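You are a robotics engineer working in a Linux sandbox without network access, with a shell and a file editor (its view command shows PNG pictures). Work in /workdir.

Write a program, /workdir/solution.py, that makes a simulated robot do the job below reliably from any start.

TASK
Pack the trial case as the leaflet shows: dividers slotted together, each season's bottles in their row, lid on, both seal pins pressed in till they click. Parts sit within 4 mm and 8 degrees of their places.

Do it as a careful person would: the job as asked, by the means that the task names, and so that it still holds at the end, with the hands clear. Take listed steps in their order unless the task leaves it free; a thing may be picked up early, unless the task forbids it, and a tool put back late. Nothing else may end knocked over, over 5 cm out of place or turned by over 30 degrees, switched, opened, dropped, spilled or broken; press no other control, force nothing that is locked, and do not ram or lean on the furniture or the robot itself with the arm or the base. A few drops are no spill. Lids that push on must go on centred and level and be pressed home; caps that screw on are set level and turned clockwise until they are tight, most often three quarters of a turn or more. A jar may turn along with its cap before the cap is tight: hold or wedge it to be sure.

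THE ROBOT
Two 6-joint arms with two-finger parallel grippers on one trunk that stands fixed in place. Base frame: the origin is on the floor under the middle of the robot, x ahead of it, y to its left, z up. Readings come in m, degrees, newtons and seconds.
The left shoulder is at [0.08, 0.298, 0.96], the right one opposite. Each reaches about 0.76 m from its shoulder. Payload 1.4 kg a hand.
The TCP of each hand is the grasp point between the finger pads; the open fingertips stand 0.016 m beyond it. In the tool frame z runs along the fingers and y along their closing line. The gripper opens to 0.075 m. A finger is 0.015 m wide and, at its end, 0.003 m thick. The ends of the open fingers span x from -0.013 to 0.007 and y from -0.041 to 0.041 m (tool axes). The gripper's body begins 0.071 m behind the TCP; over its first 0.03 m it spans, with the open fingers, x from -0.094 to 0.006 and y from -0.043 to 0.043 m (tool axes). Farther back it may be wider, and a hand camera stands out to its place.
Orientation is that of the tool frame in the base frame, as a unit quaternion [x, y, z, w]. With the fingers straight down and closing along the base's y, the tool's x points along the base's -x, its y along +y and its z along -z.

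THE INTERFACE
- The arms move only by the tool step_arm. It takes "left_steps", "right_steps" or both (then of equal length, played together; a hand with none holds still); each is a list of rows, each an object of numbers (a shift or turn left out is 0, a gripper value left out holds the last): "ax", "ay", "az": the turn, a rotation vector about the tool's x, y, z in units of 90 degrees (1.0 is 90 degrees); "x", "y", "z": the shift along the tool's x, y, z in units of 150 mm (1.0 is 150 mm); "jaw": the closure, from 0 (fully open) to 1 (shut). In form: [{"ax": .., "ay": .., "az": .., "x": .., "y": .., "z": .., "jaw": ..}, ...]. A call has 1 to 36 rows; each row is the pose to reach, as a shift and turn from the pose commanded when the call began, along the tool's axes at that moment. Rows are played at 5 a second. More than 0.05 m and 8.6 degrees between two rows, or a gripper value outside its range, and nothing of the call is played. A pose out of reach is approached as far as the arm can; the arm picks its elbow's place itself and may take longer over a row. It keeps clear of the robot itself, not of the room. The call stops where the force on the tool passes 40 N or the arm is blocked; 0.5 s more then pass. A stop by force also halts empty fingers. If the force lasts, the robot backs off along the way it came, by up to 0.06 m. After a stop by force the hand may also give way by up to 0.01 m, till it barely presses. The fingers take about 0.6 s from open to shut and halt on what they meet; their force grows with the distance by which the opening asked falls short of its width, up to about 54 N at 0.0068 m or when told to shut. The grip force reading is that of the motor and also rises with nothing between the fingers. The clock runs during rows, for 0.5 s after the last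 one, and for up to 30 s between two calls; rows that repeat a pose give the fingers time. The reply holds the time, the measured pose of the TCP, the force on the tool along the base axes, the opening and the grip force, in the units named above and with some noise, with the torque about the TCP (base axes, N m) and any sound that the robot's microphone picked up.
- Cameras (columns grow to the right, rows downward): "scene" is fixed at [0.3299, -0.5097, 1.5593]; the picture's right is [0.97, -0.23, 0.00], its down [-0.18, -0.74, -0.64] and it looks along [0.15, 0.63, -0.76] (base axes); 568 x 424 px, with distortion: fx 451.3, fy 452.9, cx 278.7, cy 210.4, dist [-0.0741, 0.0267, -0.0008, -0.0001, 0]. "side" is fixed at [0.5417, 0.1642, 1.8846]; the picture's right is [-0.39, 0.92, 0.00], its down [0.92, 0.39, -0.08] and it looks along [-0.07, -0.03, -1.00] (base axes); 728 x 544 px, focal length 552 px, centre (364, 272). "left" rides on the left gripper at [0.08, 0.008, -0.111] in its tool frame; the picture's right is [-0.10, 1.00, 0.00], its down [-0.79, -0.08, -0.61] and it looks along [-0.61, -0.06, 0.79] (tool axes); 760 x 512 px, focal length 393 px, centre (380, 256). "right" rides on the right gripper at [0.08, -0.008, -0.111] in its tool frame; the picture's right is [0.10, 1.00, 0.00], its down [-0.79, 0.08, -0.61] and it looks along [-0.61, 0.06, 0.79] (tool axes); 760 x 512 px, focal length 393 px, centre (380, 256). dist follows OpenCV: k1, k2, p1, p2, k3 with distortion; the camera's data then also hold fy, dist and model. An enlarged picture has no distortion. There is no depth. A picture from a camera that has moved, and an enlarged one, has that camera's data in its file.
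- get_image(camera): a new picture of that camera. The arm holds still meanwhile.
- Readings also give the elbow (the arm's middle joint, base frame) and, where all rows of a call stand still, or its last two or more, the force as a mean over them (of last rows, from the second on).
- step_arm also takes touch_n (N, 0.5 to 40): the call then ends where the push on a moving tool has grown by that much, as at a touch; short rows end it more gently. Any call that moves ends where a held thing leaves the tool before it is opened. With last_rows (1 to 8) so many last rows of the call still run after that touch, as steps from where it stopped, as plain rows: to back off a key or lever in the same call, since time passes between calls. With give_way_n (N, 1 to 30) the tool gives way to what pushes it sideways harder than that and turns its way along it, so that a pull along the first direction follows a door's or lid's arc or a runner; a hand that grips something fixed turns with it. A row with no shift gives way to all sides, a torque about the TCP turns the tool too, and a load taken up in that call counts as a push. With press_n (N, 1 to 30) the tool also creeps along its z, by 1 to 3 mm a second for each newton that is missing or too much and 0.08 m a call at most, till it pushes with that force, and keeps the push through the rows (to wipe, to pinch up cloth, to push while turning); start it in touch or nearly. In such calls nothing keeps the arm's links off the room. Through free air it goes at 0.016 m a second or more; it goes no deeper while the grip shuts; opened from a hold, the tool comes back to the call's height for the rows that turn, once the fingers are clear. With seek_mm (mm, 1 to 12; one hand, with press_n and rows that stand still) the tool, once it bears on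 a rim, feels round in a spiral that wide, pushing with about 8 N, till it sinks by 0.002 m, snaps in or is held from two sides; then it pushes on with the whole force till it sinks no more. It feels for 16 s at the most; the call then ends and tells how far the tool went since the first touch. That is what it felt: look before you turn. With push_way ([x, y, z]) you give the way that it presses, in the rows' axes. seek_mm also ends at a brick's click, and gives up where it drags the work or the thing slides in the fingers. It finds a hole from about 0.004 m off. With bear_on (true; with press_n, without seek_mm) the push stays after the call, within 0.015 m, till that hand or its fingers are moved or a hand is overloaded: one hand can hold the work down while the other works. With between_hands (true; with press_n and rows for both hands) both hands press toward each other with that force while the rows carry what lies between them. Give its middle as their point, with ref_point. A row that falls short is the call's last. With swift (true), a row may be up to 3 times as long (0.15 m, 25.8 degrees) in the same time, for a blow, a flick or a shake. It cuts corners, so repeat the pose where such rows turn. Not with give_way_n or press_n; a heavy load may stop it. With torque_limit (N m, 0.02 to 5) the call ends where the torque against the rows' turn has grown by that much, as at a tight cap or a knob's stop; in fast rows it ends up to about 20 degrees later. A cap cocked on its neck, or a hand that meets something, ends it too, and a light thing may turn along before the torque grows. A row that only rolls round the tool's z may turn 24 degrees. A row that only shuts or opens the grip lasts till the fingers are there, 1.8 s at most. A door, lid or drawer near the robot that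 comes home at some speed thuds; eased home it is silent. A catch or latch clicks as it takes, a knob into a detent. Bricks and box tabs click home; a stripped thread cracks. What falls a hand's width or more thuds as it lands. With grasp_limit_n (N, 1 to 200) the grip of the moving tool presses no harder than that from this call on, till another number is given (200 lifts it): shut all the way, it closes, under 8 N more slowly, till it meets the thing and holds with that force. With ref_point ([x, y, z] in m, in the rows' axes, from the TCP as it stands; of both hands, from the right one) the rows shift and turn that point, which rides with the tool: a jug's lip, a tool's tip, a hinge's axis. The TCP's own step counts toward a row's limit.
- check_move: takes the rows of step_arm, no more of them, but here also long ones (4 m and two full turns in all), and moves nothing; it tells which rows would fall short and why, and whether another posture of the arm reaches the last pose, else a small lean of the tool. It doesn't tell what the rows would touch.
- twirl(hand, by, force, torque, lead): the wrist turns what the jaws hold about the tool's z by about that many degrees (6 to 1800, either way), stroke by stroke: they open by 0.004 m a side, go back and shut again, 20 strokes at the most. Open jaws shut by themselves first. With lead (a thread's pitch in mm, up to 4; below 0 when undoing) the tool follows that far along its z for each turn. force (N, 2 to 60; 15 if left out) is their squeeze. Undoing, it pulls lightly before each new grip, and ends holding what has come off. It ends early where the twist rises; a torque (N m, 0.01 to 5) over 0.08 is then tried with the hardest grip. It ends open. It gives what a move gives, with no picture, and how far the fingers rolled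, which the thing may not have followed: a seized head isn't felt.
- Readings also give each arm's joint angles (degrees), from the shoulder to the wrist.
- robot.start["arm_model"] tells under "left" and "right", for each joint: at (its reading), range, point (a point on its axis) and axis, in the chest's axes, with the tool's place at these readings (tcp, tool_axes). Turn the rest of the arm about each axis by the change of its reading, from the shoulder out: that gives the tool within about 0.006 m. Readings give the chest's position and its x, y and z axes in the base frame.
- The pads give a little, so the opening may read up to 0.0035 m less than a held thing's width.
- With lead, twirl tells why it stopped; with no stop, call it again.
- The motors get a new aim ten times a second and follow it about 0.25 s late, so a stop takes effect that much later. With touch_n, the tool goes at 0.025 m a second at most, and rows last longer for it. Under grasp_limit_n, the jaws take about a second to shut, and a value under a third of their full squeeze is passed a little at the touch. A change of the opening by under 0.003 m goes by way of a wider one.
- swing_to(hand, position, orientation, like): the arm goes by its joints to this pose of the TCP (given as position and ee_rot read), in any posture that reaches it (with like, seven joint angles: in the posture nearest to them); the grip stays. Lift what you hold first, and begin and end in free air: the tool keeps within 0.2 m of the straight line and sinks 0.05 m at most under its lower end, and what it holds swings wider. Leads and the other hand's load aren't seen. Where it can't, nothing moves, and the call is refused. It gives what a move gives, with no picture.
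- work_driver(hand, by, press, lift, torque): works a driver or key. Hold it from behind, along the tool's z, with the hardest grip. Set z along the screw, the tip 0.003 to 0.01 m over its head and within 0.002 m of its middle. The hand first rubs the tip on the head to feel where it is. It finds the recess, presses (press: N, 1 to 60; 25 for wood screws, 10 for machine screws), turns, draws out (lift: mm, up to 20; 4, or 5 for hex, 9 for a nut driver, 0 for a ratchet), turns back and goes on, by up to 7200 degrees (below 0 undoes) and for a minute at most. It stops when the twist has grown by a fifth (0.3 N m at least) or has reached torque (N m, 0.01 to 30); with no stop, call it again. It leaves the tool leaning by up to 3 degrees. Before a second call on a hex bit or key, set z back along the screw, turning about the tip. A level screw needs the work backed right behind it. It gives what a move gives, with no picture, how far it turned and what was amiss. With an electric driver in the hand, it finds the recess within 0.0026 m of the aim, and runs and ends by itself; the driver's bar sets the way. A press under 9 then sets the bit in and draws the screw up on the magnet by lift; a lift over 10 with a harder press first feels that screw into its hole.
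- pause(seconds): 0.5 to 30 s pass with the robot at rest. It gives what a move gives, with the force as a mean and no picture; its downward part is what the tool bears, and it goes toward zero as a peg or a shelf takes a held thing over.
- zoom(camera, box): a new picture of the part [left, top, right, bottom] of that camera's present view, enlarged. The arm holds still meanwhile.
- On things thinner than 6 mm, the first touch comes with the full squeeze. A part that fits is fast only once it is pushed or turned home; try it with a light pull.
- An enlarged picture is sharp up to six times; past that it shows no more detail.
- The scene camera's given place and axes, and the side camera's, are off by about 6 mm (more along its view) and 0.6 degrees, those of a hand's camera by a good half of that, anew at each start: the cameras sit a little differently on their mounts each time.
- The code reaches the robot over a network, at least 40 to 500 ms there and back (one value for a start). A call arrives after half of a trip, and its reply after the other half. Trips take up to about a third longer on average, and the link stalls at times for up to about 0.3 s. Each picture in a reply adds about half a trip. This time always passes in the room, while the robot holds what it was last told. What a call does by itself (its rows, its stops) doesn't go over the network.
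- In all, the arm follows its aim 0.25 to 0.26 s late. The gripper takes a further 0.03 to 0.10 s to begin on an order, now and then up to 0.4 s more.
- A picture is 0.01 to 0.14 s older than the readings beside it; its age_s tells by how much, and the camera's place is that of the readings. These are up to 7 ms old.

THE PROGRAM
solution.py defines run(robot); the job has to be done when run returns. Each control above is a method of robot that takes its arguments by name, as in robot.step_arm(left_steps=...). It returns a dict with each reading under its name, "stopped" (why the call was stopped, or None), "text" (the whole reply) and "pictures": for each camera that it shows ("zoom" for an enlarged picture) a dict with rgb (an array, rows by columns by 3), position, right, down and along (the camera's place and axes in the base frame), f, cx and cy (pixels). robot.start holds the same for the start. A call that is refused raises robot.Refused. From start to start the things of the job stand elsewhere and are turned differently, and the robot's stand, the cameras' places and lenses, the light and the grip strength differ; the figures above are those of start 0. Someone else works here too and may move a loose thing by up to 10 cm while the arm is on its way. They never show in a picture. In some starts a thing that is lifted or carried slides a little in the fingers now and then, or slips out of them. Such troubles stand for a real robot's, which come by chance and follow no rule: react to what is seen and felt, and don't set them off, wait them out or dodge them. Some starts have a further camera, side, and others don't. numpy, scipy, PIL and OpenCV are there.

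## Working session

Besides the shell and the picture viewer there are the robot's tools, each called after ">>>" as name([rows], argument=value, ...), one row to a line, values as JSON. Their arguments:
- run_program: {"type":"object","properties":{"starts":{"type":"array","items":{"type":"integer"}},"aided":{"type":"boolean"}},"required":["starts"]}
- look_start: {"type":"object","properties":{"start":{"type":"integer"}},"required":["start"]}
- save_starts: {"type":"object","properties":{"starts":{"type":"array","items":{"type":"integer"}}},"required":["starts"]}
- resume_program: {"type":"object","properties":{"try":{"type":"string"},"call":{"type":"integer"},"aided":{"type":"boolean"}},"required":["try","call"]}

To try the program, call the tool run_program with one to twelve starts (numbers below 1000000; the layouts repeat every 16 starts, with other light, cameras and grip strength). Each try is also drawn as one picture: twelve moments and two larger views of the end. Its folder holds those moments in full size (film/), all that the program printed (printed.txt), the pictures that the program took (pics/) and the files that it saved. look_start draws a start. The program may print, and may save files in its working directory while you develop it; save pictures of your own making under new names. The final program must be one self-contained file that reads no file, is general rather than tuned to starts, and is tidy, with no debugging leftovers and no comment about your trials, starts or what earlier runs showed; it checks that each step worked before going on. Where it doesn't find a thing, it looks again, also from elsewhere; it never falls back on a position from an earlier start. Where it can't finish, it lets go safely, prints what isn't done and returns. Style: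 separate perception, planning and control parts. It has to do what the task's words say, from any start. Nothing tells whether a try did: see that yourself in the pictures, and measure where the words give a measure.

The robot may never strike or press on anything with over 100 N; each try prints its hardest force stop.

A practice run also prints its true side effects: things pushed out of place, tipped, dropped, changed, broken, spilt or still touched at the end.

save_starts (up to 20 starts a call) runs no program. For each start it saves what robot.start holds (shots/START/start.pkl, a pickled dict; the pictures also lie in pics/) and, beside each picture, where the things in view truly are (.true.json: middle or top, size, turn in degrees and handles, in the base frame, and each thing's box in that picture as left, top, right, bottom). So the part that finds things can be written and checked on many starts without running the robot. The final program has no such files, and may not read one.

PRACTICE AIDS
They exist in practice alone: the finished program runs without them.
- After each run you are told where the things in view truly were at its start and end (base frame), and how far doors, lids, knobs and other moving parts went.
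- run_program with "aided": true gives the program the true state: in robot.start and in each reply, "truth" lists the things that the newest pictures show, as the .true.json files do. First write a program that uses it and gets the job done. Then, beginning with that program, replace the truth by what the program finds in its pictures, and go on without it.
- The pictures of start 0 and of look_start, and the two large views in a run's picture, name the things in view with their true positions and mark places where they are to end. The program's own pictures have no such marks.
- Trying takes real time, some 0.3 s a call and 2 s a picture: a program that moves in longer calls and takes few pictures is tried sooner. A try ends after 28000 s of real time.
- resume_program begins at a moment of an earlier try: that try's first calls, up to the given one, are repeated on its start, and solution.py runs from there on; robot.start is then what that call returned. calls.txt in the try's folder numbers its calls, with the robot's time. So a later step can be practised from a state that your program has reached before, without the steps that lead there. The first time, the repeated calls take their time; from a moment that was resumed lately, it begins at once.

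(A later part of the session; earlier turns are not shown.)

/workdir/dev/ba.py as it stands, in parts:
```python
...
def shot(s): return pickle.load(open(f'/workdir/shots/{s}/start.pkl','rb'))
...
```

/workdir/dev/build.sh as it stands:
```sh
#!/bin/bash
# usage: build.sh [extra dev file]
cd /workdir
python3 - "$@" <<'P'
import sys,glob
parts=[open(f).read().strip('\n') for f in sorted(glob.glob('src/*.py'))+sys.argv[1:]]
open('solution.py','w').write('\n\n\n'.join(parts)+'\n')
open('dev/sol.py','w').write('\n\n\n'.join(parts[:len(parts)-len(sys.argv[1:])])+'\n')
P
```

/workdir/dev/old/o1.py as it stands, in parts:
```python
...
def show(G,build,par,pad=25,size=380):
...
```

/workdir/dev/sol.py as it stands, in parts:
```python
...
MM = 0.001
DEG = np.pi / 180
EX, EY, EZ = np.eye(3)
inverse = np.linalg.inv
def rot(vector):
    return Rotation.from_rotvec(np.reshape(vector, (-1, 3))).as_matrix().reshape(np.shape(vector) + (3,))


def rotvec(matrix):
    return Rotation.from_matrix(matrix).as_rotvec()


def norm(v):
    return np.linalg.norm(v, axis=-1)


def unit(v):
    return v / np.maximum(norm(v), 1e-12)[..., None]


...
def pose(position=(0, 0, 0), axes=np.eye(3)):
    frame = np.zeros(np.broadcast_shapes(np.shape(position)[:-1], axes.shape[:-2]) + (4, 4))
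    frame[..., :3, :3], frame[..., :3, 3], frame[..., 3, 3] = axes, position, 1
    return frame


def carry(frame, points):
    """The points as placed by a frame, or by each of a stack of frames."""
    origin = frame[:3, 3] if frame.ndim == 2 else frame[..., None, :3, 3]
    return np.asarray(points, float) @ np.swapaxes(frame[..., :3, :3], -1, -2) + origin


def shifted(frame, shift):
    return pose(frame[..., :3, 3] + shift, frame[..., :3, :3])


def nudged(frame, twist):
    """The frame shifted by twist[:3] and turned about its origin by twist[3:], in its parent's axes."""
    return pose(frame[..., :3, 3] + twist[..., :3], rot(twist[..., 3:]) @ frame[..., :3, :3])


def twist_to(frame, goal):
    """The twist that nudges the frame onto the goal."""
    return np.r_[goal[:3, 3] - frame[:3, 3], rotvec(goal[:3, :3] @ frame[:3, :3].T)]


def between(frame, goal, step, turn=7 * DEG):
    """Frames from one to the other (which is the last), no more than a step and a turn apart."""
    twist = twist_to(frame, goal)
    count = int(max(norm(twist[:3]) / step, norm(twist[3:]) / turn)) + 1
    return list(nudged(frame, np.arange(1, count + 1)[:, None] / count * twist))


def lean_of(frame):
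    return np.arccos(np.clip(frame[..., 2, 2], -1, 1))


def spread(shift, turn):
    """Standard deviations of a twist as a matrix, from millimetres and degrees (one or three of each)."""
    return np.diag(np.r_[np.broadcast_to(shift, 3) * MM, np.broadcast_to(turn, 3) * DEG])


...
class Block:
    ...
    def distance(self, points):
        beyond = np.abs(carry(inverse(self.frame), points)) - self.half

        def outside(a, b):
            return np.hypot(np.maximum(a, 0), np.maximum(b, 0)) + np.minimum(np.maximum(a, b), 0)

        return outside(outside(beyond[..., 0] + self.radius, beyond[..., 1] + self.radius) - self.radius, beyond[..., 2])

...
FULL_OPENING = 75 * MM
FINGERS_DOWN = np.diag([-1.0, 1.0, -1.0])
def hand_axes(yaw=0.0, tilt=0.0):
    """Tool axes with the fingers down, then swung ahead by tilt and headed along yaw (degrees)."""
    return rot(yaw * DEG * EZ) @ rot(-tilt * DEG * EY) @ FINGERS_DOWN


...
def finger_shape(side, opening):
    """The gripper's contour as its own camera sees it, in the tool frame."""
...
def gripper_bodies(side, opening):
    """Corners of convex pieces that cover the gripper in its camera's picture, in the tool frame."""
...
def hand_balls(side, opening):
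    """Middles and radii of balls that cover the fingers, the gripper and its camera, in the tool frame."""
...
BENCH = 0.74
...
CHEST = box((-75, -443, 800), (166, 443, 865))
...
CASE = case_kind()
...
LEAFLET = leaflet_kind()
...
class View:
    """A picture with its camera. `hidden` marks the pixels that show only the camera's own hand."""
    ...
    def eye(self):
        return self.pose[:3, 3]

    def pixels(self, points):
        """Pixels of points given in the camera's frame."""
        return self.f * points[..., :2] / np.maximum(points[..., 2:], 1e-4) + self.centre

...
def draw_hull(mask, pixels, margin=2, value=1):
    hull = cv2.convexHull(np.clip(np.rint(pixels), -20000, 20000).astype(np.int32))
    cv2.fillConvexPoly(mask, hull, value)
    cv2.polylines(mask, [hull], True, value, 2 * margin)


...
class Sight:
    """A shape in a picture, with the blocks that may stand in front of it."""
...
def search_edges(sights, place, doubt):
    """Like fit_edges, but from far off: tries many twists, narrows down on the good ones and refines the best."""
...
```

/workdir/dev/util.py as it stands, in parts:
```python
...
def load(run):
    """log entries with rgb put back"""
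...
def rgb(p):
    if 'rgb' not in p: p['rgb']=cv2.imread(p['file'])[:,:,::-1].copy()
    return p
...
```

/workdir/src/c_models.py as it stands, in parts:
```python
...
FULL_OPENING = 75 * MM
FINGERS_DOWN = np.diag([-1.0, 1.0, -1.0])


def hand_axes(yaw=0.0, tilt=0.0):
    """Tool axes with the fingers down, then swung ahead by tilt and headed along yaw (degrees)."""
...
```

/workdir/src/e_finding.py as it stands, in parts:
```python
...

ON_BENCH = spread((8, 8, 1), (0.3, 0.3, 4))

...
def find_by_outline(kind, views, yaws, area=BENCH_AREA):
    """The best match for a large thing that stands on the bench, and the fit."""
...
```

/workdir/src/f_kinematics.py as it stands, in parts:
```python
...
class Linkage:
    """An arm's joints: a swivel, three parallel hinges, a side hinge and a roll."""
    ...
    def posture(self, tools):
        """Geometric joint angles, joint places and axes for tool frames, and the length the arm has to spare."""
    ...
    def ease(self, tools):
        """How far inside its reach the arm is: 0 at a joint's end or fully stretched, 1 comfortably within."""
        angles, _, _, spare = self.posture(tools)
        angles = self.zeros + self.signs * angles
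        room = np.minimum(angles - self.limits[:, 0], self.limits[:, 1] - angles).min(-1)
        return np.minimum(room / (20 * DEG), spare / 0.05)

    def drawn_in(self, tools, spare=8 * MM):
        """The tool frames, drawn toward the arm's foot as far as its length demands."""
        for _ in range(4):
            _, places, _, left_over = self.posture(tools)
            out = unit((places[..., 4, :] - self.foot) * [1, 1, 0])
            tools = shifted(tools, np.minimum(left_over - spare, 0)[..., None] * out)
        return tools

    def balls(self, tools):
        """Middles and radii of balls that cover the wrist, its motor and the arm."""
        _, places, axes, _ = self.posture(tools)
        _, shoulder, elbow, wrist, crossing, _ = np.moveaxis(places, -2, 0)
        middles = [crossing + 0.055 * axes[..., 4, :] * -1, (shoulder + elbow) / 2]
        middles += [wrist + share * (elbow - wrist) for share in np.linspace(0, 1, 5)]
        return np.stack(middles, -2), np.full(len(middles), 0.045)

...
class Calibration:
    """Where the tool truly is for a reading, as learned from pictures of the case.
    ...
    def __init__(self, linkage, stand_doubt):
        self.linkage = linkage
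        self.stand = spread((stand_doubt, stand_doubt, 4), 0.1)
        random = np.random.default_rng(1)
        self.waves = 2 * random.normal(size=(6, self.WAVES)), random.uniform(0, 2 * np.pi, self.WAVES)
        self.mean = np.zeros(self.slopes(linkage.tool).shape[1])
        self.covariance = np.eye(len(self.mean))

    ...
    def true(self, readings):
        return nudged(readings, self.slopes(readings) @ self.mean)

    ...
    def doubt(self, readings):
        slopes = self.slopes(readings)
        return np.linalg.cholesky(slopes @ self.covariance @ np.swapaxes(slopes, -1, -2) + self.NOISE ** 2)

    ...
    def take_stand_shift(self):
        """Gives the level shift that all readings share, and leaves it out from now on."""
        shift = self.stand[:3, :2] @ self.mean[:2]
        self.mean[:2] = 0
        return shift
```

```bash
cd /workdir; sed -i 's/crossing + 0.055 \* axes\[..., 4, :\] \* -1/crossing - 0.055 * axes[..., 4, :]/' src/f_kinematics.py
python3 - <<'E'
s=open('src/f_kinematics.py').read()
a=s.index('    def drawn_in'); b=s.index('    def balls')
s=s[:a]+'''    def within_reach(self, tools):
        """The tool frames, drawn toward the arm's foot and off the joints' ends where they would be out of reach."""
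        for _ in range(4):
            _, places, _, spare = self.posture(tools)
            out = unit((places[..., 4, :] - self.foot) * [1, 1, 0])
            tools = shifted(tools, np.minimum(spare - 4 * MM, 0)[..., None] * out)
        return self.tools(np.clip(self.joints(tools), self.limits[:, 0] + DEG, self.limits[:, 1] - DEG))

'''+s[b:]
open('src/f_kinematics.py','w').write(s)
E
cat > src/g_planning.py <<'E'
# ======================================================================================
# Planning: clearance, routes, viewpoints and grips
# ======================================================================================

CAMERA = np.array([80, 0, -111]) * MM
GAZE = np.array([-np.sin(23 * DEG), 0, np.cos(23 * DEG)])


class Planner:
    """Chooses poses and ways for the arms among the parts, which it shares with the job."""

    def __init__(self, arms, parts):
        self.arms = arms
        self.parts = parts

    def other(self, arm):
        return next(other for other in self.arms if other is not arm)

    def blocks(self, *ignored):
        return [CHEST] + [block for part in self.parts if part not in ignored for block in part.blocks]

    @staticmethod
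    def balls(arm, tools, opening):
        hand, hand_radii = hand_balls(arm.side, opening)
        links, link_radii = arm.linkage.balls(tools)
        return np.concatenate([carry(tools, hand), links], -2), np.r_[hand_radii, link_radii]

    def gap(self, middles, radii, *ignored):
        """For each row of balls, the least distance to the bench and all that stands on it (0.05 m at most)."""
        least = np.minimum((middles[..., 2] - radii).min(-1) - BENCH + 2 * MM, 0.05)
        low = middles[..., 2] - radii < BENCH + 0.13
        rows, low_radii = np.nonzero(low)[0], np.broadcast_to(radii, low.shape)[low]
        for block in self.blocks(*ignored):
            if block.half.max() > 0.15:
                least = np.minimum(least, (block.distance(middles) - radii).min(-1))
            else:
                np.minimum.at(least, rows, block.distance(middles[low]) - low_radii)
        return least

    def clearance(self, arm, tools, opening, *ignored):
        return self.gap(*self.balls(arm, tools, opening), arm.load, *ignored)

    def apart(self, arm, tools, other_tool):
        """How far the arm, at each of these tool frames, keeps from the other arm."""
        middles, radii = self.balls(arm, tools, FULL_OPENING)
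        others, other_radii = self.balls(self.other(arm), other_tool, FULL_OPENING)
        return np.min([(norm(middles - middle) - radii - radius).min(-1)
                       for middle, radius in zip(others, other_radii)], axis=0)

    def raised(self, arm, tools, extra):
        """The tool frames, lifted till the hand and its load pass over everything on the bench."""
        middles, radii = self.balls(arm, tools, arm.opening)
        lack = BENCH + 0.145 + extra - (middles[..., 2] - radii).min(-1)
        if arm.load:
            lack = np.maximum(lack, BENCH + 0.125 + extra - carry(tools, arm.load_points)[..., 2].min(-1))
        return shifted(tools, np.maximum(lack, 0)[..., None] * EZ)

    def detour(self, arm, goal, radius, extra):
        """Up, in to a radius about the arm's foot, round by the joints, out again and down."""
        ends = self.raised(arm, np.array([arm.tool, goal]), extra)
        out = (ends[:, :3, 3] - arm.linkage.foot) * [1, 1, 0]
        surplus = np.maximum(norm(out) - max(radius, norm(out).min()), 0)
        joints = arm.linkage.joints(arm.aim(shifted(ends, -surplus[:, None] * unit(out))))
        swing = arm.linkage.tools(np.linspace(*joints, int(np.ptp(joints, axis=0).max() / (3 * DEG)) + 2))
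        swing = self.raised(arm, arm.calibration.true(swing), extra)
        return (between(arm.tool, ends[0], 25 * MM) + paced([ends[0], *swing, ends[1]]) + [ends[1]]
                + between(ends[1], goal, 20 * MM))

    def route(self, arm, goal):
        """Tool frames that lead from where the hand is to the goal, clear of all things."""
        def room(way):
            way = arm.calibration.true(arm.aim(np.array(way)))
            gaps = [self.clearance(arm, way, arm.opening), self.apart(arm, way, self.other(arm).tool) - 0.03]
            if arm.load:
                gaps.append(self.gap(carry(way, arm.load_points), 0.0, arm.load))
            gaps = np.min(gaps, axis=0)
            return gaps.min() - min(gaps[0] - 2 * MM, gaps[-1] - 2 * MM, 15 * MM)

        ways = []
        for radius, extra in ((0.55, 0), (0.42, 0), (0.3, 0.03), (0.55, 0.07)):
            ways.append(self.detour(arm, goal, radius, extra))
            if room(ways[-1]) > 0:
                return ways[-1]
        return max(ways, key=room)

    def viewpoints(self, arm, target, distances, tilts=(0, 10, 20, 30)):
        """Comfortable tool frames from which the hand's camera has the target in clear view."""
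        axes = np.array([hand_axes(yaw, tilt) for yaw in range(-135, 136, 15) for tilt in tilts])
        tools = np.concatenate([pose(target - axes @ (CAMERA + distance * GAZE), axes) for distance in distances])
        ahead = tools[:, 0, 3] > CHEST.frame[0, 3] + CHEST.half[0] + 0.04
        tools = tools[ahead & (arm.linkage.ease(arm.calibration.aim(tools)) > 0.4)]
        return tools[self.clearance(arm, tools, FULL_OPENING) > 0.03]

    def calibration_poses(self, arm, case, count):
        """High viewpoints of the case that tell most about the arm's errors, in a handy order."""
        tools = self.viewpoints(arm, carry(case.frame, 0.05 * EZ), (0.25, 0.3, 0.35, 0.42), (0, 12, 24, 36))
        tools = tools[tools[:, 2, 3] > BENCH + 0.16]
        slopes = inverse(spread(1, 0.25)) @ arm.calibration.slopes(tools)
        covariance, chosen = arm.calibration.covariance, []
        for _ in range(count):
            expected = slopes @ covariance @ np.swapaxes(slopes, 1, 2) + np.eye(6)
            best = np.argmax(np.linalg.slogdet(expected)[1] - 8 * norm(tools[:, :3, 3] - case.frame[:3, 3]))
            covariance = covariance - covariance @ slopes[best].T @ inverse(expected[best]) @ slopes[best] @ covariance
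            chosen.append(tools[best])
        return sorted(chosen, key=lambda tool: arm.linkage.joints(tool)[5])

    def overview(self, target, distances):
        """The arm and tool frame that look most steeply and squarely at a place on the bench."""
        options = []
        for arm in self.arms:
            for tool in self.viewpoints(arm, target, distances):
                if tool[2, 3] > BENCH + 0.16:
                    options.append((lean_of(tool @ pose(axes=FINGERS_DOWN)) + 0.3 * abs(arm.linkage.joints(tool)[5])
                                    + norm(target - arm.linkage.foot), arm, tool))
        return min(options, key=lambda option: option[0])[1:] if options else (None, None)


def paced(frames, step=42 * MM, turn=7.5 * DEG):
    """The way through the frames, in even strides that are as long as a row may be."""
    twists = [twist_to(a, b) for a, b in zip(frames, frames[1:])]
    marks = np.cumsum([0] + [max(norm(twist[:3]) / step, norm(twist[3:]) / turn, 1e-6) for twist in twists])
    places = np.interp(np.linspace(0, marks[-1], int(marks[-1]) + 2)[1:], marks, np.arange(len(frames))) - 1e-9
    return [nudged(frames[int(place)], place % 1 * twists[int(place)]) for place in places]
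E
cat > src/h_control.py <<'E'
# ======================================================================================
# Control
# ======================================================================================


class Mishap(Exception):
    """A step went wrong; it may be tried again after a new look."""


class Arm:
    """One arm with its gripper and camera. Tool frames are true ones; readings and commands are the motors' own."""

    def __init__(self, robot, side, readings):
        self.robot, self.side, self.readings = robot, side, readings
        self.linkage = Linkage(robot.start, side)
        self.calibration = Calibration(self.linkage, 20)
        self.command = self.reading
        self.mount = inverse(self.reading) @ View(robot.start["pictures"][side]).pose
        self.load = None
        self.hold = np.eye(4)

    def read(self, name):
        return self.readings[f"{self.side}_{name}"]

    @property
    def reading(self):
        return pose(self.read("position"), Rotation.from_quat(self.read("ee_rot")).as_matrix())

    @property
    def tool(self):
        return self.calibration.true(self.reading)

    @property
    def opening(self):
        return self.read("width")

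    @property
    def load_points(self):
        """Points on the held part's bulk, in the tool frame."""
        lattice = np.array(list(itertools.product((-1, 0, 1), (-1, -0.5, 0, 0.5, 1), (-1, 1))))
        return np.vstack([carry(self.hold @ block.frame, lattice * (block.half - 0.2 * block.radius * (EX + EY)))
                          for block in self.load.kind.blocks])

    def aim(self, tools):
        return self.linkage.within_reach(self.calibration.aim(tools))

    def play(self, commands, opening=None, **options):
        """Sends the commanded frames as rows. Gives the last reply; a stop that wasn't asked for is a mishap."""
        for first in range(0, len(commands), 36):
            chunk = np.array(commands[first:first + 36])
            steps = inverse(self.command) @ chunk
            numbers = np.c_[steps[:, :3, 3] / 0.15, rotvec(steps[:, :3, :3]) / (90 * DEG)]
            rows = [dict(zip(("x", "y", "z", "ax", "ay", "az"), row)) for row in numbers.tolist()]
            if opening is not None:
                rows[0]["jaw"] = float(np.clip(1 - opening / FULL_OPENING, 0, 1))
            reply = self.robot.step_arm(**{f"{self.side}_steps": rows}, **options)
            self.readings.update(reply)
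            self.command = self.reading if reply["stopped"] or "press_n" in options else chunk[-1]
            if self.load:
                self.load.frame = self.tool @ self.hold
            if reply["stopped"] and not {"touch_n", "press_n"} & set(options):
                raise Mishap(f"the {self.side} arm stopped: {reply['stopped']}")
        return reply

    def follow(self, tools, opening=None):
        """Moves through free air."""
        aims = [self.command, *self.aim(np.array(tools))]
        self.play([frame for a, b in zip(aims, aims[1:]) for frame in between(a, b, 48 * MM, 8.4 * DEG)] + aims[-1:], opening)
        lag = twist_to(self.reading, self.command)
        if norm(lag[:3]) > 7 * MM or norm(lag[3:]) > 1.5 * DEG:
            self.command = self.reading

    def look(self, box=None):
        """A picture from the hand's camera, or an enlarged part of one."""
        if box is None:
            view = View(self.robot.get_image(camera=self.side)["pictures"][self.side])
        else:
            view = View(self.robot.zoom(camera=self.side, box=box)["pictures"]["zoom"])
        view.reading, view.opening = self.reading, self.opening
        return self.placed(view)

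    def placed(self, view):
        """The hand's view with its true camera pose and with the gripper masked out."""
        view.pose = self.calibration.true(view.reading) @ self.mount
        view.hidden[:] = 0
        for body in gripper_bodies(self.side, view.opening):
            draw_hull(view.hidden, view.pixels(carry(inverse(self.mount), body)), round(view.f / 200))
        return view
E
cat >> src/e_finding.py <<'E'


def fit_camera(view, part, base, doubt, screens=(), method=fit_edges):
    """Fits the twist of `base`, the frame that carries the camera, to a part whose place is known."""
    mount = inverse(base) @ view.pose
    return method([Sight(view, part.kind.shape, screens)],
                  lambda twist: [inverse(nudged(base, twist) @ mount) @ part.frame], doubt)


def fit_mount(side, mount, views):
    """The camera's true pose on the gripper, from the fingers' contours in its views."""
    for view in views:
        view.hidden[:] = 0
    sights = [Sight(view, finger_shape(side, view.opening)) for view in views]
    fit = search_edges(sights, lambda twist: [inverse(nudged(mount, twist))] * len(sights), spread(3, 0.35))
    return nudged(mount, fit.twist), fit
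E
cat > src/j_job.py <<'E'
# ======================================================================================
# The job
# ======================================================================================


class Job:
    def __init__(self, robot):
        self.robot = robot
        readings = dict(robot.start)
        self.arms = [Arm(robot, side, readings) for side in ("left", "right")]
        self.parts = []
        self.planner = Planner(self.arms, self.parts)
        self.case = None

    def travel(self, arm, goal, opening=None):
        arm.follow(self.planner.route(arm, goal), opening)

    def park(self, arm):
        """Takes the hand up and out to the robot's side."""
        yaw = 60 * np.sign(arm.linkage.foot[1])
        goal = pose(arm.linkage.foot + rot(yaw * DEG * EZ) @ [0.26, 0, 0.08], hand_axes(yaw, 10))
        if norm(arm.tool[:3, 3] - goal[:3, 3]) > 0.05:
            self.travel(arm, goal)

    def scene_view(self):
        return View(self.robot.get_image(camera="scene")["pictures"]["scene"])

    def find_case(self):
        view = self.scene_view()
        self.case, fit = find_by_outline(CASE, [view], range(-20, 21, 5))
        behind = carry(self.case.frame, [(0.12, -0.3, 0), (0.35, 0.2, 0)])
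        leaflet, fit = find_by_outline(LEAFLET, [view], range(-21, 22, 3), behind)
        self.parts += [self.case, leaflet]

    def calibrate(self, arm):
        """Learns the camera's mount and the arm's errors from a round of pictures of the case."""
        views = []
        for tool, opening in zip(self.planner.calibration_poses(arm, self.case, 7), itertools.cycle((75, 6, 40))):
            self.travel(arm, tool, opening * MM)
            views.append(arm.look())
        arm.mount, fit = fit_mount(arm.side, arm.mount, views[:5])
        for first in range(len(views)):
            arm.calibration = Calibration(arm.linkage, 20)
            waiting = views[first:] + views[:first]
            for view in waiting * 2:
                if view in waiting and self.learn(arm, arm.placed(view), search_edges):
                    waiting.remove(view)
            if len(waiting) < 3:
                return views
        raise Mishap(f"the {arm.side} hand's camera doesn't find the case")

    def learn(self, arm, view, method=fit_edges):
        """Improves the arm's calibration if the view shows the case well."""
        fit = fit_camera(view, self.case, view.pose @ inverse(arm.mount), arm.calibration.doubt(view.reading),
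                         self.planner.blocks(self.case), method)
        if fit.matched < 60 or fit.support < 0.62:
            return False
        arm.calibration.learn(view.reading, fit.twist, fit.covariance)
        return True

    def get_ready(self):
        for arm in self.arms:
            self.park(arm)
        self.find_case()
        views = []
        for arm in self.arms:
            views += [(arm, view) for view in self.calibrate(arm)]
            if arm is self.arms[0]:
                shift = arm.calibration.take_stand_shift()
                for part in self.parts:
                    part.frame = shifted(part.frame, -shift)
            self.park(arm)
        return [arm.placed(view) for arm, view in views]

    def look_around(self):
        """Views that cover the bench."""
        places = carry(self.case.frame, [(x, y, 0) for y in (-0.52, -0.26, 0, 0.3) for x in (-0.12, 0.12)])
        stations = [self.planner.overview(place, (0.38,)) for place in places]
        views = []
        for arm in self.arms:
            for viewer, tool in stations:
                if viewer is arm:
                    self.travel(arm, tool, 6 * MM)
                    views.append(arm.look())
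            self.park(arm)
        return views
E
cat > dev/rec.py <<'E'
import pickle, time, functools, traceback
np.set_printoptions(precision=2,suppress=True,linewidth=220)
U=np.diag(spread(1,1))
TRACE=[]; REC=[None]
def note(*a):
    r=REC[0]; TRACE.append(f"[{len(r.log)-1} {r.clock:.0f}s] "+' '.join(str(round(x,2)) if isinstance(x,float) else str(x) for x in a))
class Rec:
    def __init__(s,robot):
        s._r=robot; s.log=[]; s.start=robot.start; s.Refused=robot.Refused; s.clock=0; s._add('start',{},robot.start); REC[0]=s
    def _add(s,n,k,r):
        d={a:b for a,b in r.items() if a!='pictures'}; s.clock=r.get('clock',s.clock)
        d['pictures']={c:{a:b for a,b in p.items() if a!='rgb'} for c,p in r.get('pictures',{}).items()}
        s.log.append((n,k,d))
    def __getattr__(s,n):
        f=getattr(s._r,n)
        def g(**k):
            r=f(**k); s._add(n,k,r)
            if r.get('stopped'): note('STOP',r['stopped'])
            for a in r:
                if 'sound' in a or 'heard' in a: note('SOUND',r[a])
            return r
        return g
    def save(s):
        pickle.dump(s.log,open('log.pkl','wb')); open('trace.txt','w').write('\n'.join(TRACE)+'\n')
def spy(owner,name,show):
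    old=owner[name] if isinstance(owner,dict) else getattr(owner,name)
    def new(*a,**k):
        r=old(*a,**k); show(r,*a,**k); return r
    owner.__setitem__(name,new) if isinstance(owner,dict) else setattr(owner,name,new)
def fs(f): return f"{f.twist/U} sup {f.support:.2f} n {f.shown}"
spy(globals(),'fit_camera',lambda r,*a,**k:note('cam',fs(r)))
spy(globals(),'fit_mount',lambda r,*a,**k:note('mount',a[0],fs(r[1])))
spy(globals(),'find_by_outline',lambda r,*a,**k:note('outline',a[0].name,r[0].frame[:3,3]/MM,rotvec(r[0].frame[:3,:3])/DEG,fs(r[1])))
def run(robot):
    robot=Rec(robot); t=time.time(); c=time.process_time()
    try: main(robot)
    except Exception: note(traceback.format_exc()); print(traceback.format_exc()[-600:])
    finally: note('real',time.time()-t,'cpu',time.process_time()-c); robot.save()
E
cat > dev/e4.py <<'E'
def main(robot):
    job=Job(robot); views=job.get_ready(); views+=job.look_around(); job.scene_view()
    return job,views
E
cat > dev/fake.py <<'E'
"""dry run: ideal kinematic robot with frozen pictures"""
from ba import *
class Dry:
    class Refused(Exception): pass
    def __init__(s,n): s.start=shot(n); s.T={h:tool(s.start,h) for h in('left','right')}; s.w={h:.075 for h in s.T}; s.rows=0
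    def step_arm(s,**k):
        for h in s.T:
            if h+'_steps' in k:
                last=np.eye(4)
                for r in k[h+'_steps']:
                    D=pose(np.array([r[a] for a in 'xyz'])*.15,rot(np.array([r['a'+a] for a in 'xyz'])*np.pi/2)); t=twist_to(last,D); last=D
                    assert norm(t[:3])<.05 and norm(t[3:])<8.6*DEG; s.rows+=1
                    if 'jaw' in r: s.w[h]=.075*(1-r['jaw'])
                s.T[h]=s.T[h]@D
        o={'stopped':None,'text':''}
        for h in s.T: o.update({h+'_position':s.T[h][:3,3],h+'_ee_rot':Rotation.from_matrix(s.T[h][:3,:3]).as_quat(),h+'_width':s.w[h]})
        return o
    def get_image(s,camera): return s.start
if __name__=='__main__':
    for n in (1,13,0):
        r=Dry(n); job=Job(r); t=time.time()
        for a in job.arms: job.park(a)
        job.find_case()
        for a in job.arms:
            for T in job.planner.calibration_poses(a,job.case,7):
                job.travel(a,T); print(n,a.side,T[:3,3],(a.linkage.joints(T)/DEG).round(),r.rows)
            job.park(a)
        for v in job.look_around(): print(v.eye,v.pose[:3,2])
        print(r.rows,time.time()-t)
E
dev/build.sh dev/rec.py dev/e4.py; cd dev; python3 fake.py
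```

```text
1 left [0.4532 0.2938 0.9028] [   2.   29.   85.   69.   78. -103.] 53
1 left [0.2201 0.3127 0.9635] [-16. -50. 141.  57.  72. -26.] 70
1 left [0.3195 0.2861 0.9017] [ -1. -23. 145.  23.  81. -13.] 77
1 left [0.4246 0.2532 0.9091] [ 7. 32. 79. 69. 90.  7.] 87
1 left [0.3322 0.1896 0.9017] [ 33.  -4. 129.  37. 122.  58.] 98
1 left [0.4335 0.2379 0.9091] [ 3. 29. 84. 67. 90. 63.] 109
1 left [0.4469 0.2361 0.9091] [  3.  24.  91.  65.  90. 108.] 120
1 right [0.4423 0.0231 0.9635] [ 34.  38.  60.  60.  61. -50.] 159
1 right [0.4423 0.0831 0.9275] [ 40.  48.  51.  55.  63. -44.] 165
1 right [0.4094 0.1303 0.9017] [ 48.  45.  64.  38.  75. -22.] 172
1 right [0.3524 0.1633 0.9017] [59. 42. 70. 33. 98. 12.] 181
1 right [0.2797 0.0905 0.9635] [ 63.  17.  93.  35. 101.  15.] 188
1 right [0.3322 0.1896 0.9017] [ 65.  49.  57.  43. 109.  29.] 196
1 right [0.3322 0.1896 0.9017] [ 65.  49.  57.  43. 109.  29.] 201
[0.1801 0.296  1.0897] [ 0.5719 -0.218  -0.7909]
[0.3546 0.2637 1.0579] [ 0.7369 -0.0625 -0.6731]
[0.2039 0.4499 1.0895] [ 0.4747  0.3863 -0.7909]
[0.3711 0.4588 1.0577] [ 0.6694  0.3143 -0.6731]
[ 0.1865 -0.278   1.0915] [ 0.6094  0.0572 -0.7908]
[ 0.3677 -0.2719  1.0597] [ 0.7375  0.0571 -0.673 ]
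[ 0.2294 -0.1209  1.0913] [ 0.3905  0.4713 -0.7908]
[ 0.3478 -0.1409  1.0187] [ 0.7016  0.471  -0.5347]
345 3.5515670776367188
13 left [0.5395 0.1982 0.9032] [  5.  51.  50.  75.  54. -84.] 54
13 left [0.4759 0.1811 0.9032] [ 10.  22.  99.  34.  63. -44.] 63
13 left [0.3769 0.2336 0.965 ] [  5.  -7. 118.  40.  68. -34.] 71
13 left [0.4895 0.121  0.9453] [ 23.  46.  46.  76.  86. -22.] 80
13 left [0.4712 0.0893 0.9453] [27. 45. 49. 74. 92. 12.] 89
13 left [0.4167 0.1039 0.9032] [ 31.  11. 115.  19.  99.  13.] 97
13 left [ 0.3923 -0.014   0.9289] [ 51.  38.  67.  69. 126.  79.] 108
13 right [ 0.48   -0.1512  0.965 ] [ 12.  27.  77.  58.  59. -57.] 152
13 right [ 0.5066 -0.0519  0.9032] [ 24.  40.  71.  45.  63. -45.] 159
13 right [ 0.489  -0.0166  0.9272] [ 32.  47.  52.  60.  79. -26.] 166
13 right [0.4294 0.0074 0.9032] [41. 26. 95. 24. 97.  9.] 175
13 right [0.4418 0.0448 0.9272] [ 44.  47.  51.  61. 101.  26.] 182
13 right [0.4124 0.071  0.9032] [ 52.  40.  70.  45. 118.  46.] 189
13 right [0.3095 0.071  0.965 ] [ 63.  27.  76.  58. 122.  58.] 196
[0.2435 0.1817 1.0598] [ 0.6079 -0.4202 -0.6737]
[0.4107 0.1448 1.0192] [ 0.7982 -0.2759 -0.5355]
[0.275  0.34   1.0919] [ 0.6032  0.0996 -0.7914]
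[0.4012 0.3779 1.0201] [ 0.8424 -0.0599 -0.5355]
[ 0.2844 -0.3817  1.09  ] [ 0.5582 -0.2522 -0.7904]
[ 0.4046 -0.3908  1.0184] [ 0.8301 -0.1596 -0.5343]
[ 0.2774 -0.2353  1.0909] [ 0.5731  0.2163 -0.7904]
[ 0.4102 -0.265   1.0192] [ 0.7987  0.2768 -0.5343]
331 3.1564853191375732
0 left [0.5284 0.2479 0.9066] [  7.  49.  51.  79.  78. -82.] 57
0 left [0.3658 0.3685 0.9672] [-23.  -1. 111.  55.  57. -64.] 68
0 left [0.5074 0.2422 0.9066] [  8.  41.  64.  67.  81. -51.] 77
0 left [0.4183 0.2694 0.9054] [ -0.   2. 123.  22.  73. -25.] 87
0 left [0.4056 0.1729 0.9054] [ 27.   6. 119.  26. 113.  36.] 98
0 left [0.4987 0.1761 0.9066] [ 15.  43.  61.  70. 100.  59.] 108
0 left [0.4649 0.0957 0.9054] [ 35.  45.  60.  78. 126.  96.] 116
0 right [ 0.4689 -0.0164  0.9672] [ 30.  34.  67.  52.  65. -39.] 157
0 right [0.4844 0.0416 0.9312] [ 35.  45.  56.  50.  68. -35.] 163
0 right [0.4649 0.0957 0.9054] [ 42.  47.  60.  38.  80. -14.] 170
0 right [0.3658 0.0432 0.9672] [49. 18. 91. 35. 92.  3.] 178
0 right [0.4183 0.1422 0.9054] [ 53.  49.  57.  41. 104.  19.] 186
0 right [0.3642 0.1618 0.9312] [ 61.  51.  46.  57. 115.  40.] 193
0 right [0.3062 0.1463 0.9672] [ 67.  40.  57.  59. 117.  46.] 199
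[0.2679 0.2516 1.0913] [ 0.5728 -0.2158 -0.7908]
[0.4012 0.2812 1.023 ] [ 0.7986 -0.2763 -0.5347]
[0.225  0.4091 1.063 ] [ 0.6685  0.3165 -0.673 ]
[0.3958 0.4473 1.0258] [ 0.8297  0.16   -0.5347]
[ 0.2634 -0.3215  1.0882] [ 0.61    0.0601 -0.7901]
[ 0.3923 -0.3204  1.0198] [ 0.8435  0.0601 -0.5338]
[ 0.2349 -0.1639  1.0595] [ 0.609   0.421  -0.6722]
[ 0.4294 -0.1891  1.0223] [ 0.7004  0.4738 -0.5338]
343 3.0634641647338867
```

```bash
cd /workdir; python3 - <<'E'
import re
def sub(f,a,b):
    s=open(f).read(); assert s.count(a)==1,(f,a,s.count(a)); open(f,'w').write(s.replace(a,b))
sub('src/f_kinematics.py','''0 at a joint's end or fully stretched, 1 comfortably within."""''','''0 at a joint's end, fully stretched or folded up, 1 well within."""''')
sub('src/f_kinematics.py','''        return np.minimum(room / (20 * DEG), spare / 0.05)''','''        camera_room = norm((tools[..., :3, :3] @ CAMERA + tools[..., :3, 3] - self.foot)[..., :2]) - 0.09
        return np.min([room / (20 * DEG), spare / 0.05, camera_room / 0.05], axis=0)''')
sub('src/g_planning.py','''CAMERA = np.array([80, 0, -111]) * MM
GAZE = np.array([-np.sin(23 * DEG), 0, np.cos(23 * DEG)])

''','')
sub('src/c_models.py','''FINGERS_DOWN = np.diag([-1.0, 1.0, -1.0])
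''','''FINGERS_DOWN = np.diag([-1.0, 1.0, -1.0])
CAMERA = np.array([80, 0, -111]) * MM
GAZE = np.array([-np.sin(23 * DEG), 0, np.cos(23 * DEG)])  # the camera's clearest line of sight past the fingers
''')
sub('src/g_planning.py','''            chosen.append(tools[best])
''','''            chosen.append(tools[best])
            slopes[best] = 0
''')
E
cat > dev/ed.py <<'E'
def sub(f,a,b):
    f='/workdir/'+f; s=open(f).read(); assert s.count(a)==1,(f,a,s.count(a)); open(f,'w').write(s.replace(a,b))
def cut(f,a,b,new):
    """replace from the start of a up to the start of b (None = end)"""
    f='/workdir/'+f; s=open(f).read(); assert s.count(a)==1,(f,a,s.count(a)); i=s.index(a); j=len(s) if b is None else s.index(b,i+1); open(f,'w').write(s[:i]+new+s[j:])
E
dev/build.sh dev/rec.py dev/e4.py
```

```text
(no output)
```

>>> run_program(starts=[0,1,9,13])

```text
start 0: the program ran to its end; ended at 105 s after 52 calls; force stops 0; side effects: none; picture: runs/008_start0/film.png
truly, at the start (base frame, m): long divider middle [0.493, 0.49, 0.774], turned -90.0 degrees; long divider middle [0.529, 0.49, 0.774], turned -90.0 degrees; short divider middle [0.385, 0.49, 0.774], turned -90.0 degrees; short divider middle [0.421, 0.49, 0.774], turned -90.0 degrees; short divider middle [0.457, 0.49, 0.774], turned -90.0 degrees; spring feed bottle middle [0.698, 0.146, 0.789], turned 110.0 degrees; spring feed bottle middle [0.347, -0.034, 0.789], turned 94.0 degrees; spring feed bottle middle [0.413, 0.107, 0.789], turned -147.0 degrees; summer feed bottle middle [0.6, -0.257, 0.789], turned 162.0 degrees; summer feed bottle middle [0.51, -0.019, 0.789], turned -108.0 degrees; summer feed bottle middle [0.333, -0.167, 0.789], turned -94.0 degrees;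 autumn feed bottle middle [0.464, -0.163, 0.789], turned -9.0 degrees; autumn feed bottle middle [0.409, 0.002, 0.789], turned 98.0 degrees; autumn feed bottle middle [0.628, 0.01, 0.789], turned -15.0 degrees; winter feed bottle middle [0.576, -0.141, 0.789], turned -46.0 degrees; winter feed bottle middle [0.337, 0.099, 0.789], turned -119.0 degrees
truly, at the end (base frame, m): long divider middle [0.493, 0.49, 0.774], turned -90.0 degrees; long divider middle [0.529, 0.49, 0.774], turned -90.0 degrees; short divider middle [0.385, 0.49, 0.774], turned -90.0 degrees; short divider middle [0.421, 0.49, 0.774], turned -90.0 degrees; short divider middle [0.457, 0.49, 0.774], turned -90.0 degrees; spring feed bottle middle [0.698, 0.146, 0.789], turned 110.0 degrees; spring feed bottle middle [0.347, -0.034, 0.789], turned 94.0 degrees; spring feed bottle middle [0.413, 0.107, 0.789], turned -147.0 degrees; summer feed bottle middle [0.6, -0.257, 0.789], turned 162.0 degrees; summer feed bottle middle [0.51, -0.019, 0.789], turned -108.0 degrees; summer feed bottle middle [0.333, -0.167, 0.789], turned -94.0 degrees; autumn feed bottle middle [0.464, -0.163, 0.789], turned -9.0 degrees; autumn feed bottle middle [0.409, 0.002, 0.789], turned 98.0 degrees; autumn feed bottle middle [0.628, 0.01, 0.789], turned -15.0 degrees; winter feed bottle middle [0.576, -0.141, 0.789], turned -46.0 degrees; winter feed bottle middle [0.337, 0.099, 0.789], turned -119.0 degrees

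start 1: the program ran to its end; ended at 101 s after 52 calls; force stops 0; side effects: none; picture: runs/008_start1/film.png
truly, at the start (base frame, m): long divider middle [0.393, 0.54, 0.774], turned -90.0 degrees; long divider middle [0.429, 0.54, 0.774], turned -90.0 degrees; short divider middle [0.285, 0.54, 0.774], turned -90.0 degrees; short divider middle [0.321, 0.54, 0.774], turned -90.0 degrees; short divider middle [0.357, 0.54, 0.774], turned -90.0 degrees; spring feed bottle middle [0.575, -0.063, 0.789], turned 94.0 degrees; spring feed bottle middle [0.373, -0.059, 0.789], turned -84.0 degrees; spring feed bottle middle [0.442, -0.272, 0.789], turned 157.0 degrees; summer feed bottle middle [0.549, -0.127, 0.789], turned -77.0 degrees; summer feed bottle middle [0.551, 0.05, 0.789], turned 57.0 degrees; summer feed bottle middle [0.27, -0.232, 0.789], turned 90.0 degrees; autumn feed bottle middle [0.237, -0.001, 0.789], turned 98.0 degrees; autumn feed bottle middle [0.464, -0.12, 0.789], turned 80.0 degrees; autumn feed bottle middle [0.264, 0.132, 0.789], turned -160.0 degrees; winter feed bottle middle [0.498, -0.053, 0.789], turned 166.0 degrees; winter feed bottle middle [0.403, 0.057, 0.789], turned 149.0 degrees
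truly, at the end (base frame, m): long divider middle [0.393, 0.54, 0.774], turned -90.0 degrees; long divider middle [0.429, 0.54, 0.774], turned -90.0 degrees; short divider middle [0.285, 0.54, 0.774], turned -90.0 degrees; short divider middle [0.321, 0.54, 0.774], turned -90.0 degrees; short divider middle [0.357, 0.54, 0.774], turned -90.0 degrees; spring feed bottle middle [0.575, -0.063, 0.789], turned 94.0 degrees; spring feed bottle middle [0.373, -0.059, 0.789], turned -84.0 degrees; spring feed bottle middle [0.442, -0.272, 0.789], turned 157.0 degrees; summer feed bottle middle [0.549, -0.127, 0.789], turned -77.0 degrees; summer feed bottle middle [0.551, 0.05, 0.789], turned 57.0 degrees; summer feed bottle middle [0.27, -0.232, 0.789], turned 90.0 degrees; autumn feed bottle middle [0.237, -0.001, 0.789], turned 98.0 degrees; autumn feed bottle middle [0.464, -0.12, 0.789], turned 80.0 degrees; autumn feed bottle middle [0.264, 0.132, 0.789], turned -160.0 degrees; winter feed bottle middle [0.498, -0.053, 0.789], turned 166.0 degrees; winter feed bottle middle [0.403, 0.057, 0.789], turned 149.0 degrees

start 9: the program ran to its end; ended at 98 s after 52 calls; force stops 0; side effects: none; picture: runs/008_start9/film.png
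truly, at the start (base frame, m): long divider middle [0.493, 0.44, 0.774], turned -90.0 degrees; long divider middle [0.529, 0.44, 0.774], turned -90.0 degrees; short divider middle [0.385, 0.44, 0.774], turned -90.0 degrees; short divider middle [0.421, 0.44, 0.774], turned -90.0 degrees; short divider middle [0.457, 0.44, 0.774], turned -90.0 degrees; spring feed bottle middle [0.674, 0.156, 0.789], turned 92.0 degrees; spring feed bottle middle [0.41, -0.047, 0.789], turned -94.0 degrees; spring feed bottle middle [0.385, 0.032, 0.789], turned -97.0 degrees; summer feed bottle middle [0.617, -0.332, 0.789], turned 168.0 degrees; summer feed bottle middle [0.575, -0.099, 0.789], turned -162.0 degrees; summer feed bottle middle [0.371, -0.119, 0.789], turned 177.0 degrees; autumn feed bottle middle [0.491, -0.037, 0.789], turned -131.0 degrees; autumn feed bottle middle [0.554, -0.168, 0.789], turned -96.0 degrees; autumn feed bottle middle [0.701, -0.16, 0.789], turned 84.0 degrees; winter feed bottle middle [0.493, -0.268, 0.789], turned 29.0 degrees; winter feed bottle middle [0.376, -0.345, 0.789], turned -124.0 degrees
truly, at the end (base frame, m): long divider middle [0.493, 0.44, 0.774], turned -90.0 degrees; long divider middle [0.529, 0.44, 0.774], turned -90.0 degrees; short divider middle [0.385, 0.44, 0.774], turned -90.0 degrees; short divider middle [0.421, 0.44, 0.774], turned -90.0 degrees; short divider middle [0.457, 0.44, 0.774], turned -90.0 degrees; spring feed bottle middle [0.674, 0.156, 0.789], turned 92.0 degrees; spring feed bottle middle [0.41, -0.047, 0.789], turned -94.0 degrees; spring feed bottle middle [0.385, 0.032, 0.789], turned -97.0 degrees; summer feed bottle middle [0.617, -0.332, 0.789], turned 168.0 degrees; summer feed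 bottle middle [0.575, -0.099, 0.789], turned -162.0 degrees; summer feed bottle middle [0.371, -0.119, 0.789], turned 177.0 degrees; autumn feed bottle middle [0.491, -0.037, 0.789], turned -131.0 degrees; autumn feed bottle middle [0.554, -0.168, 0.789], turned -96.0 degrees; autumn feed bottle middle [0.701, -0.16, 0.789], turned 84.0 degrees; winter feed bottle middle [0.493, -0.268, 0.789], turned 29.0 degrees; winter feed bottle middle [0.376, -0.345, 0.789], turned -124.0 degrees

start 13: the program ran to its end; ended at 98 s after 52 calls; force stops 0; side effects: none; picture: runs/008_start13/film.png
truly, at the start (base frame, m): long divider middle [0.493, 0.34, 0.774], turned -90.0 degrees; long divider middle [0.529, 0.34, 0.774], turned -90.0 degrees; short divider middle [0.385, 0.34, 0.774], turned -90.0 degrees; short divider middle [0.421, 0.34, 0.774], turned -90.0 degrees; short divider middle [0.457, 0.34, 0.774], turned -90.0 degrees; spring feed bottle middle [0.617, -0.131, 0.789], turned 126.0 degrees; spring feed bottle middle [0.449, -0.26, 0.789], turned -10.0 degrees; spring feed bottle middle [0.423, -0.127, 0.789], turned -101.0 degrees; summer feed bottle middle [0.53, -0.221, 0.789], turned -77.0 degrees; summer feed bottle middle [0.372, -0.044, 0.789], turned 99.0 degrees; summer feed bottle middle [0.351, -0.16, 0.789], turned -120.0 degrees; autumn feed bottle middle [0.615, -0.401, 0.789], turned 39.0 degrees; autumn feed bottle middle [0.467, -0.431, 0.789], turned -6.0 degrees; autumn feed bottle middle [0.649, -0.26, 0.789], turned -71.0 degrees; winter feed bottle middle [0.371, -0.484, 0.789], turned 130.0 degrees; winter feed bottle middle [0.529, -0.142, 0.789], turned -55.0 degrees
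truly, at the end (base frame, m): long divider middle [0.493, 0.34, 0.774], turned -90.0 degrees; long divider middle [0.529, 0.34, 0.774], turned -90.0 degrees; short divider middle [0.385, 0.34, 0.774], turned -90.0 degrees; short divider middle [0.421, 0.34, 0.774], turned -90.0 degrees; short divider middle [0.457, 0.34, 0.774], turned -90.0 degrees; spring feed bottle middle [0.617, -0.131, 0.789], turned 126.0 degrees; spring feed bottle middle [0.449, -0.26, 0.789], turned -10.0 degrees; spring feed bottle middle [0.423, -0.127, 0.789], turned -101.0 degrees; summer feed bottle middle [0.53, -0.221, 0.789], turned -77.0 degrees; summer feed bottle middle [0.372, -0.044, 0.789], turned 99.0 degrees; summer feed bottle middle [0.351, -0.16, 0.789], turned -120.0 degrees; autumn feed bottle middle [0.615, -0.401, 0.789], turned 39.0 degrees; autumn feed bottle middle [0.467, -0.431, 0.789], turned -6.0 degrees; autumn feed bottle middle [0.649, -0.26, 0.789], turned -71.0 degrees; winter feed bottle middle [0.371, -0.484, 0.789], turned 130.0 degrees; winter feed bottle middle [0.529, -0.142, 0.789], turned -55.0 degrees
```

```bash
cd /workdir; cat runs/008_start0/trace.txt; grep -h -E "mount|real|STOP" runs/008_start{1,9,13}/trace.txt
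```

```text
[3 8s] outline case [529.02 206.49 743.48] [ 0.64 -0.77  0.3 ] [-0.27 -1.35  1.14  0.21 -0.32  0.02] sup 0.76 n 835
[3 8s] outline leaflet [776.06 110.66 737.37] [-0.   -0.32  4.76] [ 0.89  1.   -1.03  0.04 -0.06  0.07] sup 0.89 n 180
[17 34s] mount left [ 0.04  0.08 -1.6   0.11  0.05 -0.42] sup 0.95 n 665
[17 34s] cam [-1.36  1.7   4.92  1.25 -3.   -2.7 ] sup 0.91 n 553
[17 34s] cam [ 0.79 -1.76  3.07 -0.1  -0.56 -0.53] sup 0.78 n 754
[17 34s] cam [-0.14 -0.84 -1.35  0.07 -0.02 -0.32] sup 0.92 n 574
[17 34s] cam [-1.64  0.3  -1.21  0.35  0.04 -0.17] sup 0.84 n 749
[17 34s] cam [-0.65  2.88 -2.07  0.41 -0.07 -0.09] sup 0.74 n 734
[17 34s] cam [-1.35 -0.68 -1.36  0.17 -0.26  0.01] sup 0.89 n 653
[17 34s] cam [-1.06 -0.62 -2.69  0.07 -0.06  0.12] sup 0.81 n 748
[32 61s] mount right [ 6.3   0.61 -1.37  0.27  0.04 -0.45] sup 0.95 n 665
[32 61s] cam [ 7.17  8.15 -1.38  0.32 -2.64  1.13] sup 0.83 n 761
[32 61s] cam [ 1.91 -0.99  0.02 -0.32  0.07 -0.08] sup 0.85 n 757
[32 61s] cam [ 0.12 -0.83  0.39  0.16 -0.04 -0.04] sup 0.85 n 687
[32 61s] cam [ 0.16 -0.56 -0.1   0.02 -0.02  0.09] sup 0.85 n 740
[32 61s] cam [-0.06 -0.61 -0.07  0.06 -0.05 -0.07] sup 0.83 n 732
[32 61s] cam [ 0.29 -1.16 -0.67  0.14 -0.16  0.02] sup 0.83 n 747
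[32 61s] cam [-0.42 -0.7  -0.52 -0.02 -0.12  0.04] sup 0.80 n 825
[52 105s] real 108.58 cpu 10.85
[17 33s] mount left [ 1.64  3.27 -1.62 -0.45  0.02  0.06] sup 0.94 n 665
[32 60s] mount right [ 4.24 -1.57 -5.63 -0.18  0.17 -0.06] sup 0.95 n 665
[52 101s] real 108.05 cpu 11.19
[17 30s] mount left [-1.4   2.49 -0.49  0.09 -0.07 -0.01] sup 0.94 n 665
[32 58s] mount right [-0.53 -2.11  0.82 -0.25  0.12 -0.09] sup 0.94 n 665
[52 98s] real 105.11 cpu 12.0
[17 31s] mount left [-2.11  0.92 -0.95  0.17 -0.15 -0.28] sup 0.94 n 665
[32 58s] mount right [-4.69 -0.9   1.69 -0.12  0.18  0.03] sup 0.94 n 665
[52 98s] real 107.41 cpu 11.05
```

```bash
cd /workdir/dev; python3 - <<'E'
from ed import *
sub('src/e_finding.py','''ON_BENCH = spread((8, 8, 1), (0.3, 0.3, 4))''','''ON_BENCH = spread((8, 8, 0), (0, 0, 4))''')
sub('src/f_kinematics.py','''spread((stand_doubt, stand_doubt, 4), 0.1)''','''spread((stand_doubt, stand_doubt, 4), (0.1, 0.1, 0.7))''')
E
./build.sh dev/rec.py dev/e4.py
cat > replay.py <<'E'
"""replays a logged try against solution.py (default) or the try's own copy"""
from util import *
import types,sys
class End(BaseException): pass
class Replay:
    class Refused(Exception): pass
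    def __init__(s,run,upto=10**9):
        s.log=load(run); s.i=0; s.upto=upto; s.start=s._out(s.log[0][2])
    def _out(s,d): return {**d,'pictures':{c:rgb(dict(p)) for c,p in d['pictures'].items()}}
    def __getattr__(s,n):
        def g(**k):
            s.i+=1
            if s.i>=len(s.log) or s.i>s.upto or s.log[s.i][0]!=n: raise End(f'call {s.i} {n}')
            return s._out(s.log[s.i][2])
        return g
def module(f='/workdir/solution.py'):
    m=types.ModuleType('m'); sys.modules['m']=m; exec(compile(open(f).read(),f,'exec'),m.__dict__); return m
E
cat > t2.py <<'E'
from replay import *
for s in (0,1,9,13):
    m=module(); job,views=m.main(m.Rec(Replay(f'../runs/008_start{s}')))
    print('\n'.join(l for l in m.TRACE if 'cam' in l and s<2))
    for arm,vs in((job.arms[0],views[:7]),(job.arms[1],views[7:14])):
        F=[m.fit_camera(v,job.case,v.pose@m.inverse(arm.mount),m.spread(3,1)) for v in vs]; E=np.array([f.twist/m.U for f in F])
        print(s,arm.side,np.sqrt((E**2).mean(0)),np.array([f.support for f in F]),(arm.calibration.mean[:20]).round(1))
E
python3 t2.py
```

```text
Traceback (most recent call last):
  File "/workdir/dev/t2.py", line 3, in <module>
    m=module(); job,views=m.main(m.Rec(Replay(f'../runs/008_start{s}')))
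                          ~~~~~~^^^^^^^^^^^^^^^^^^^^^^^^^^^^^^^^^^^^^^^^
  File "/workdir/solution.py", line 1180, in main
    job=Job(robot); views=job.get_ready(); views+=job.look_around(); job.scene_view()
                                                  ~~~~~~~~~~~~~~~^^
  File "/workdir/solution.py", line 1133, in look_around
    self.travel(arm, tool, 6 * MM)
    ~~~~~~~~~~~^^^^^^^^^^^^^^^^^^^
  File "/workdir/solution.py", line 1066, in travel
    arm.follow(self.planner.route(arm, goal), opening)
    ~~~~~~~~~~^^^^^^^^^^^^^^^^^^^^^^^^^^^^^^^^^^^^^^^^
  File "/workdir/solution.py", line 1028, in follow
    self.play([frame for a, b in zip(aims, aims[1:]) for frame in between(a, b, 48 * MM, 8.4 * DEG)] + aims[-1:], opening)
    ~~~~~~~~~^^^^^^^^^^^^^^^^^^^^^^^^^^^^^^^^^^^^^^^^^^^^^^^^^^^^^^^^^^^^^^^^^^^^^^^^^^^^^^^^^^^^^^^^^^^^^^^^^^^^^^^^^^^^^
  File "/workdir/solution.py", line 1016, in play
    reply = self.robot.step_arm(**{f"{self.side}_steps": rows}, **options)
  File "/workdir/solution.py", line 1155, in g
    r=f(**k); s._add(n,k,r)
  File "/workdir/dev/replay.py", line 13, in g
    if s.i>=len(s.log) or s.i>s.upto or s.log[s.i][0]!=n: raise End(f'call {s.i} {n}')
                                                          ^^^^^^^^^^^^^^^^^^^^^^^^^^^^
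replay.End: call 43 step_arm
```

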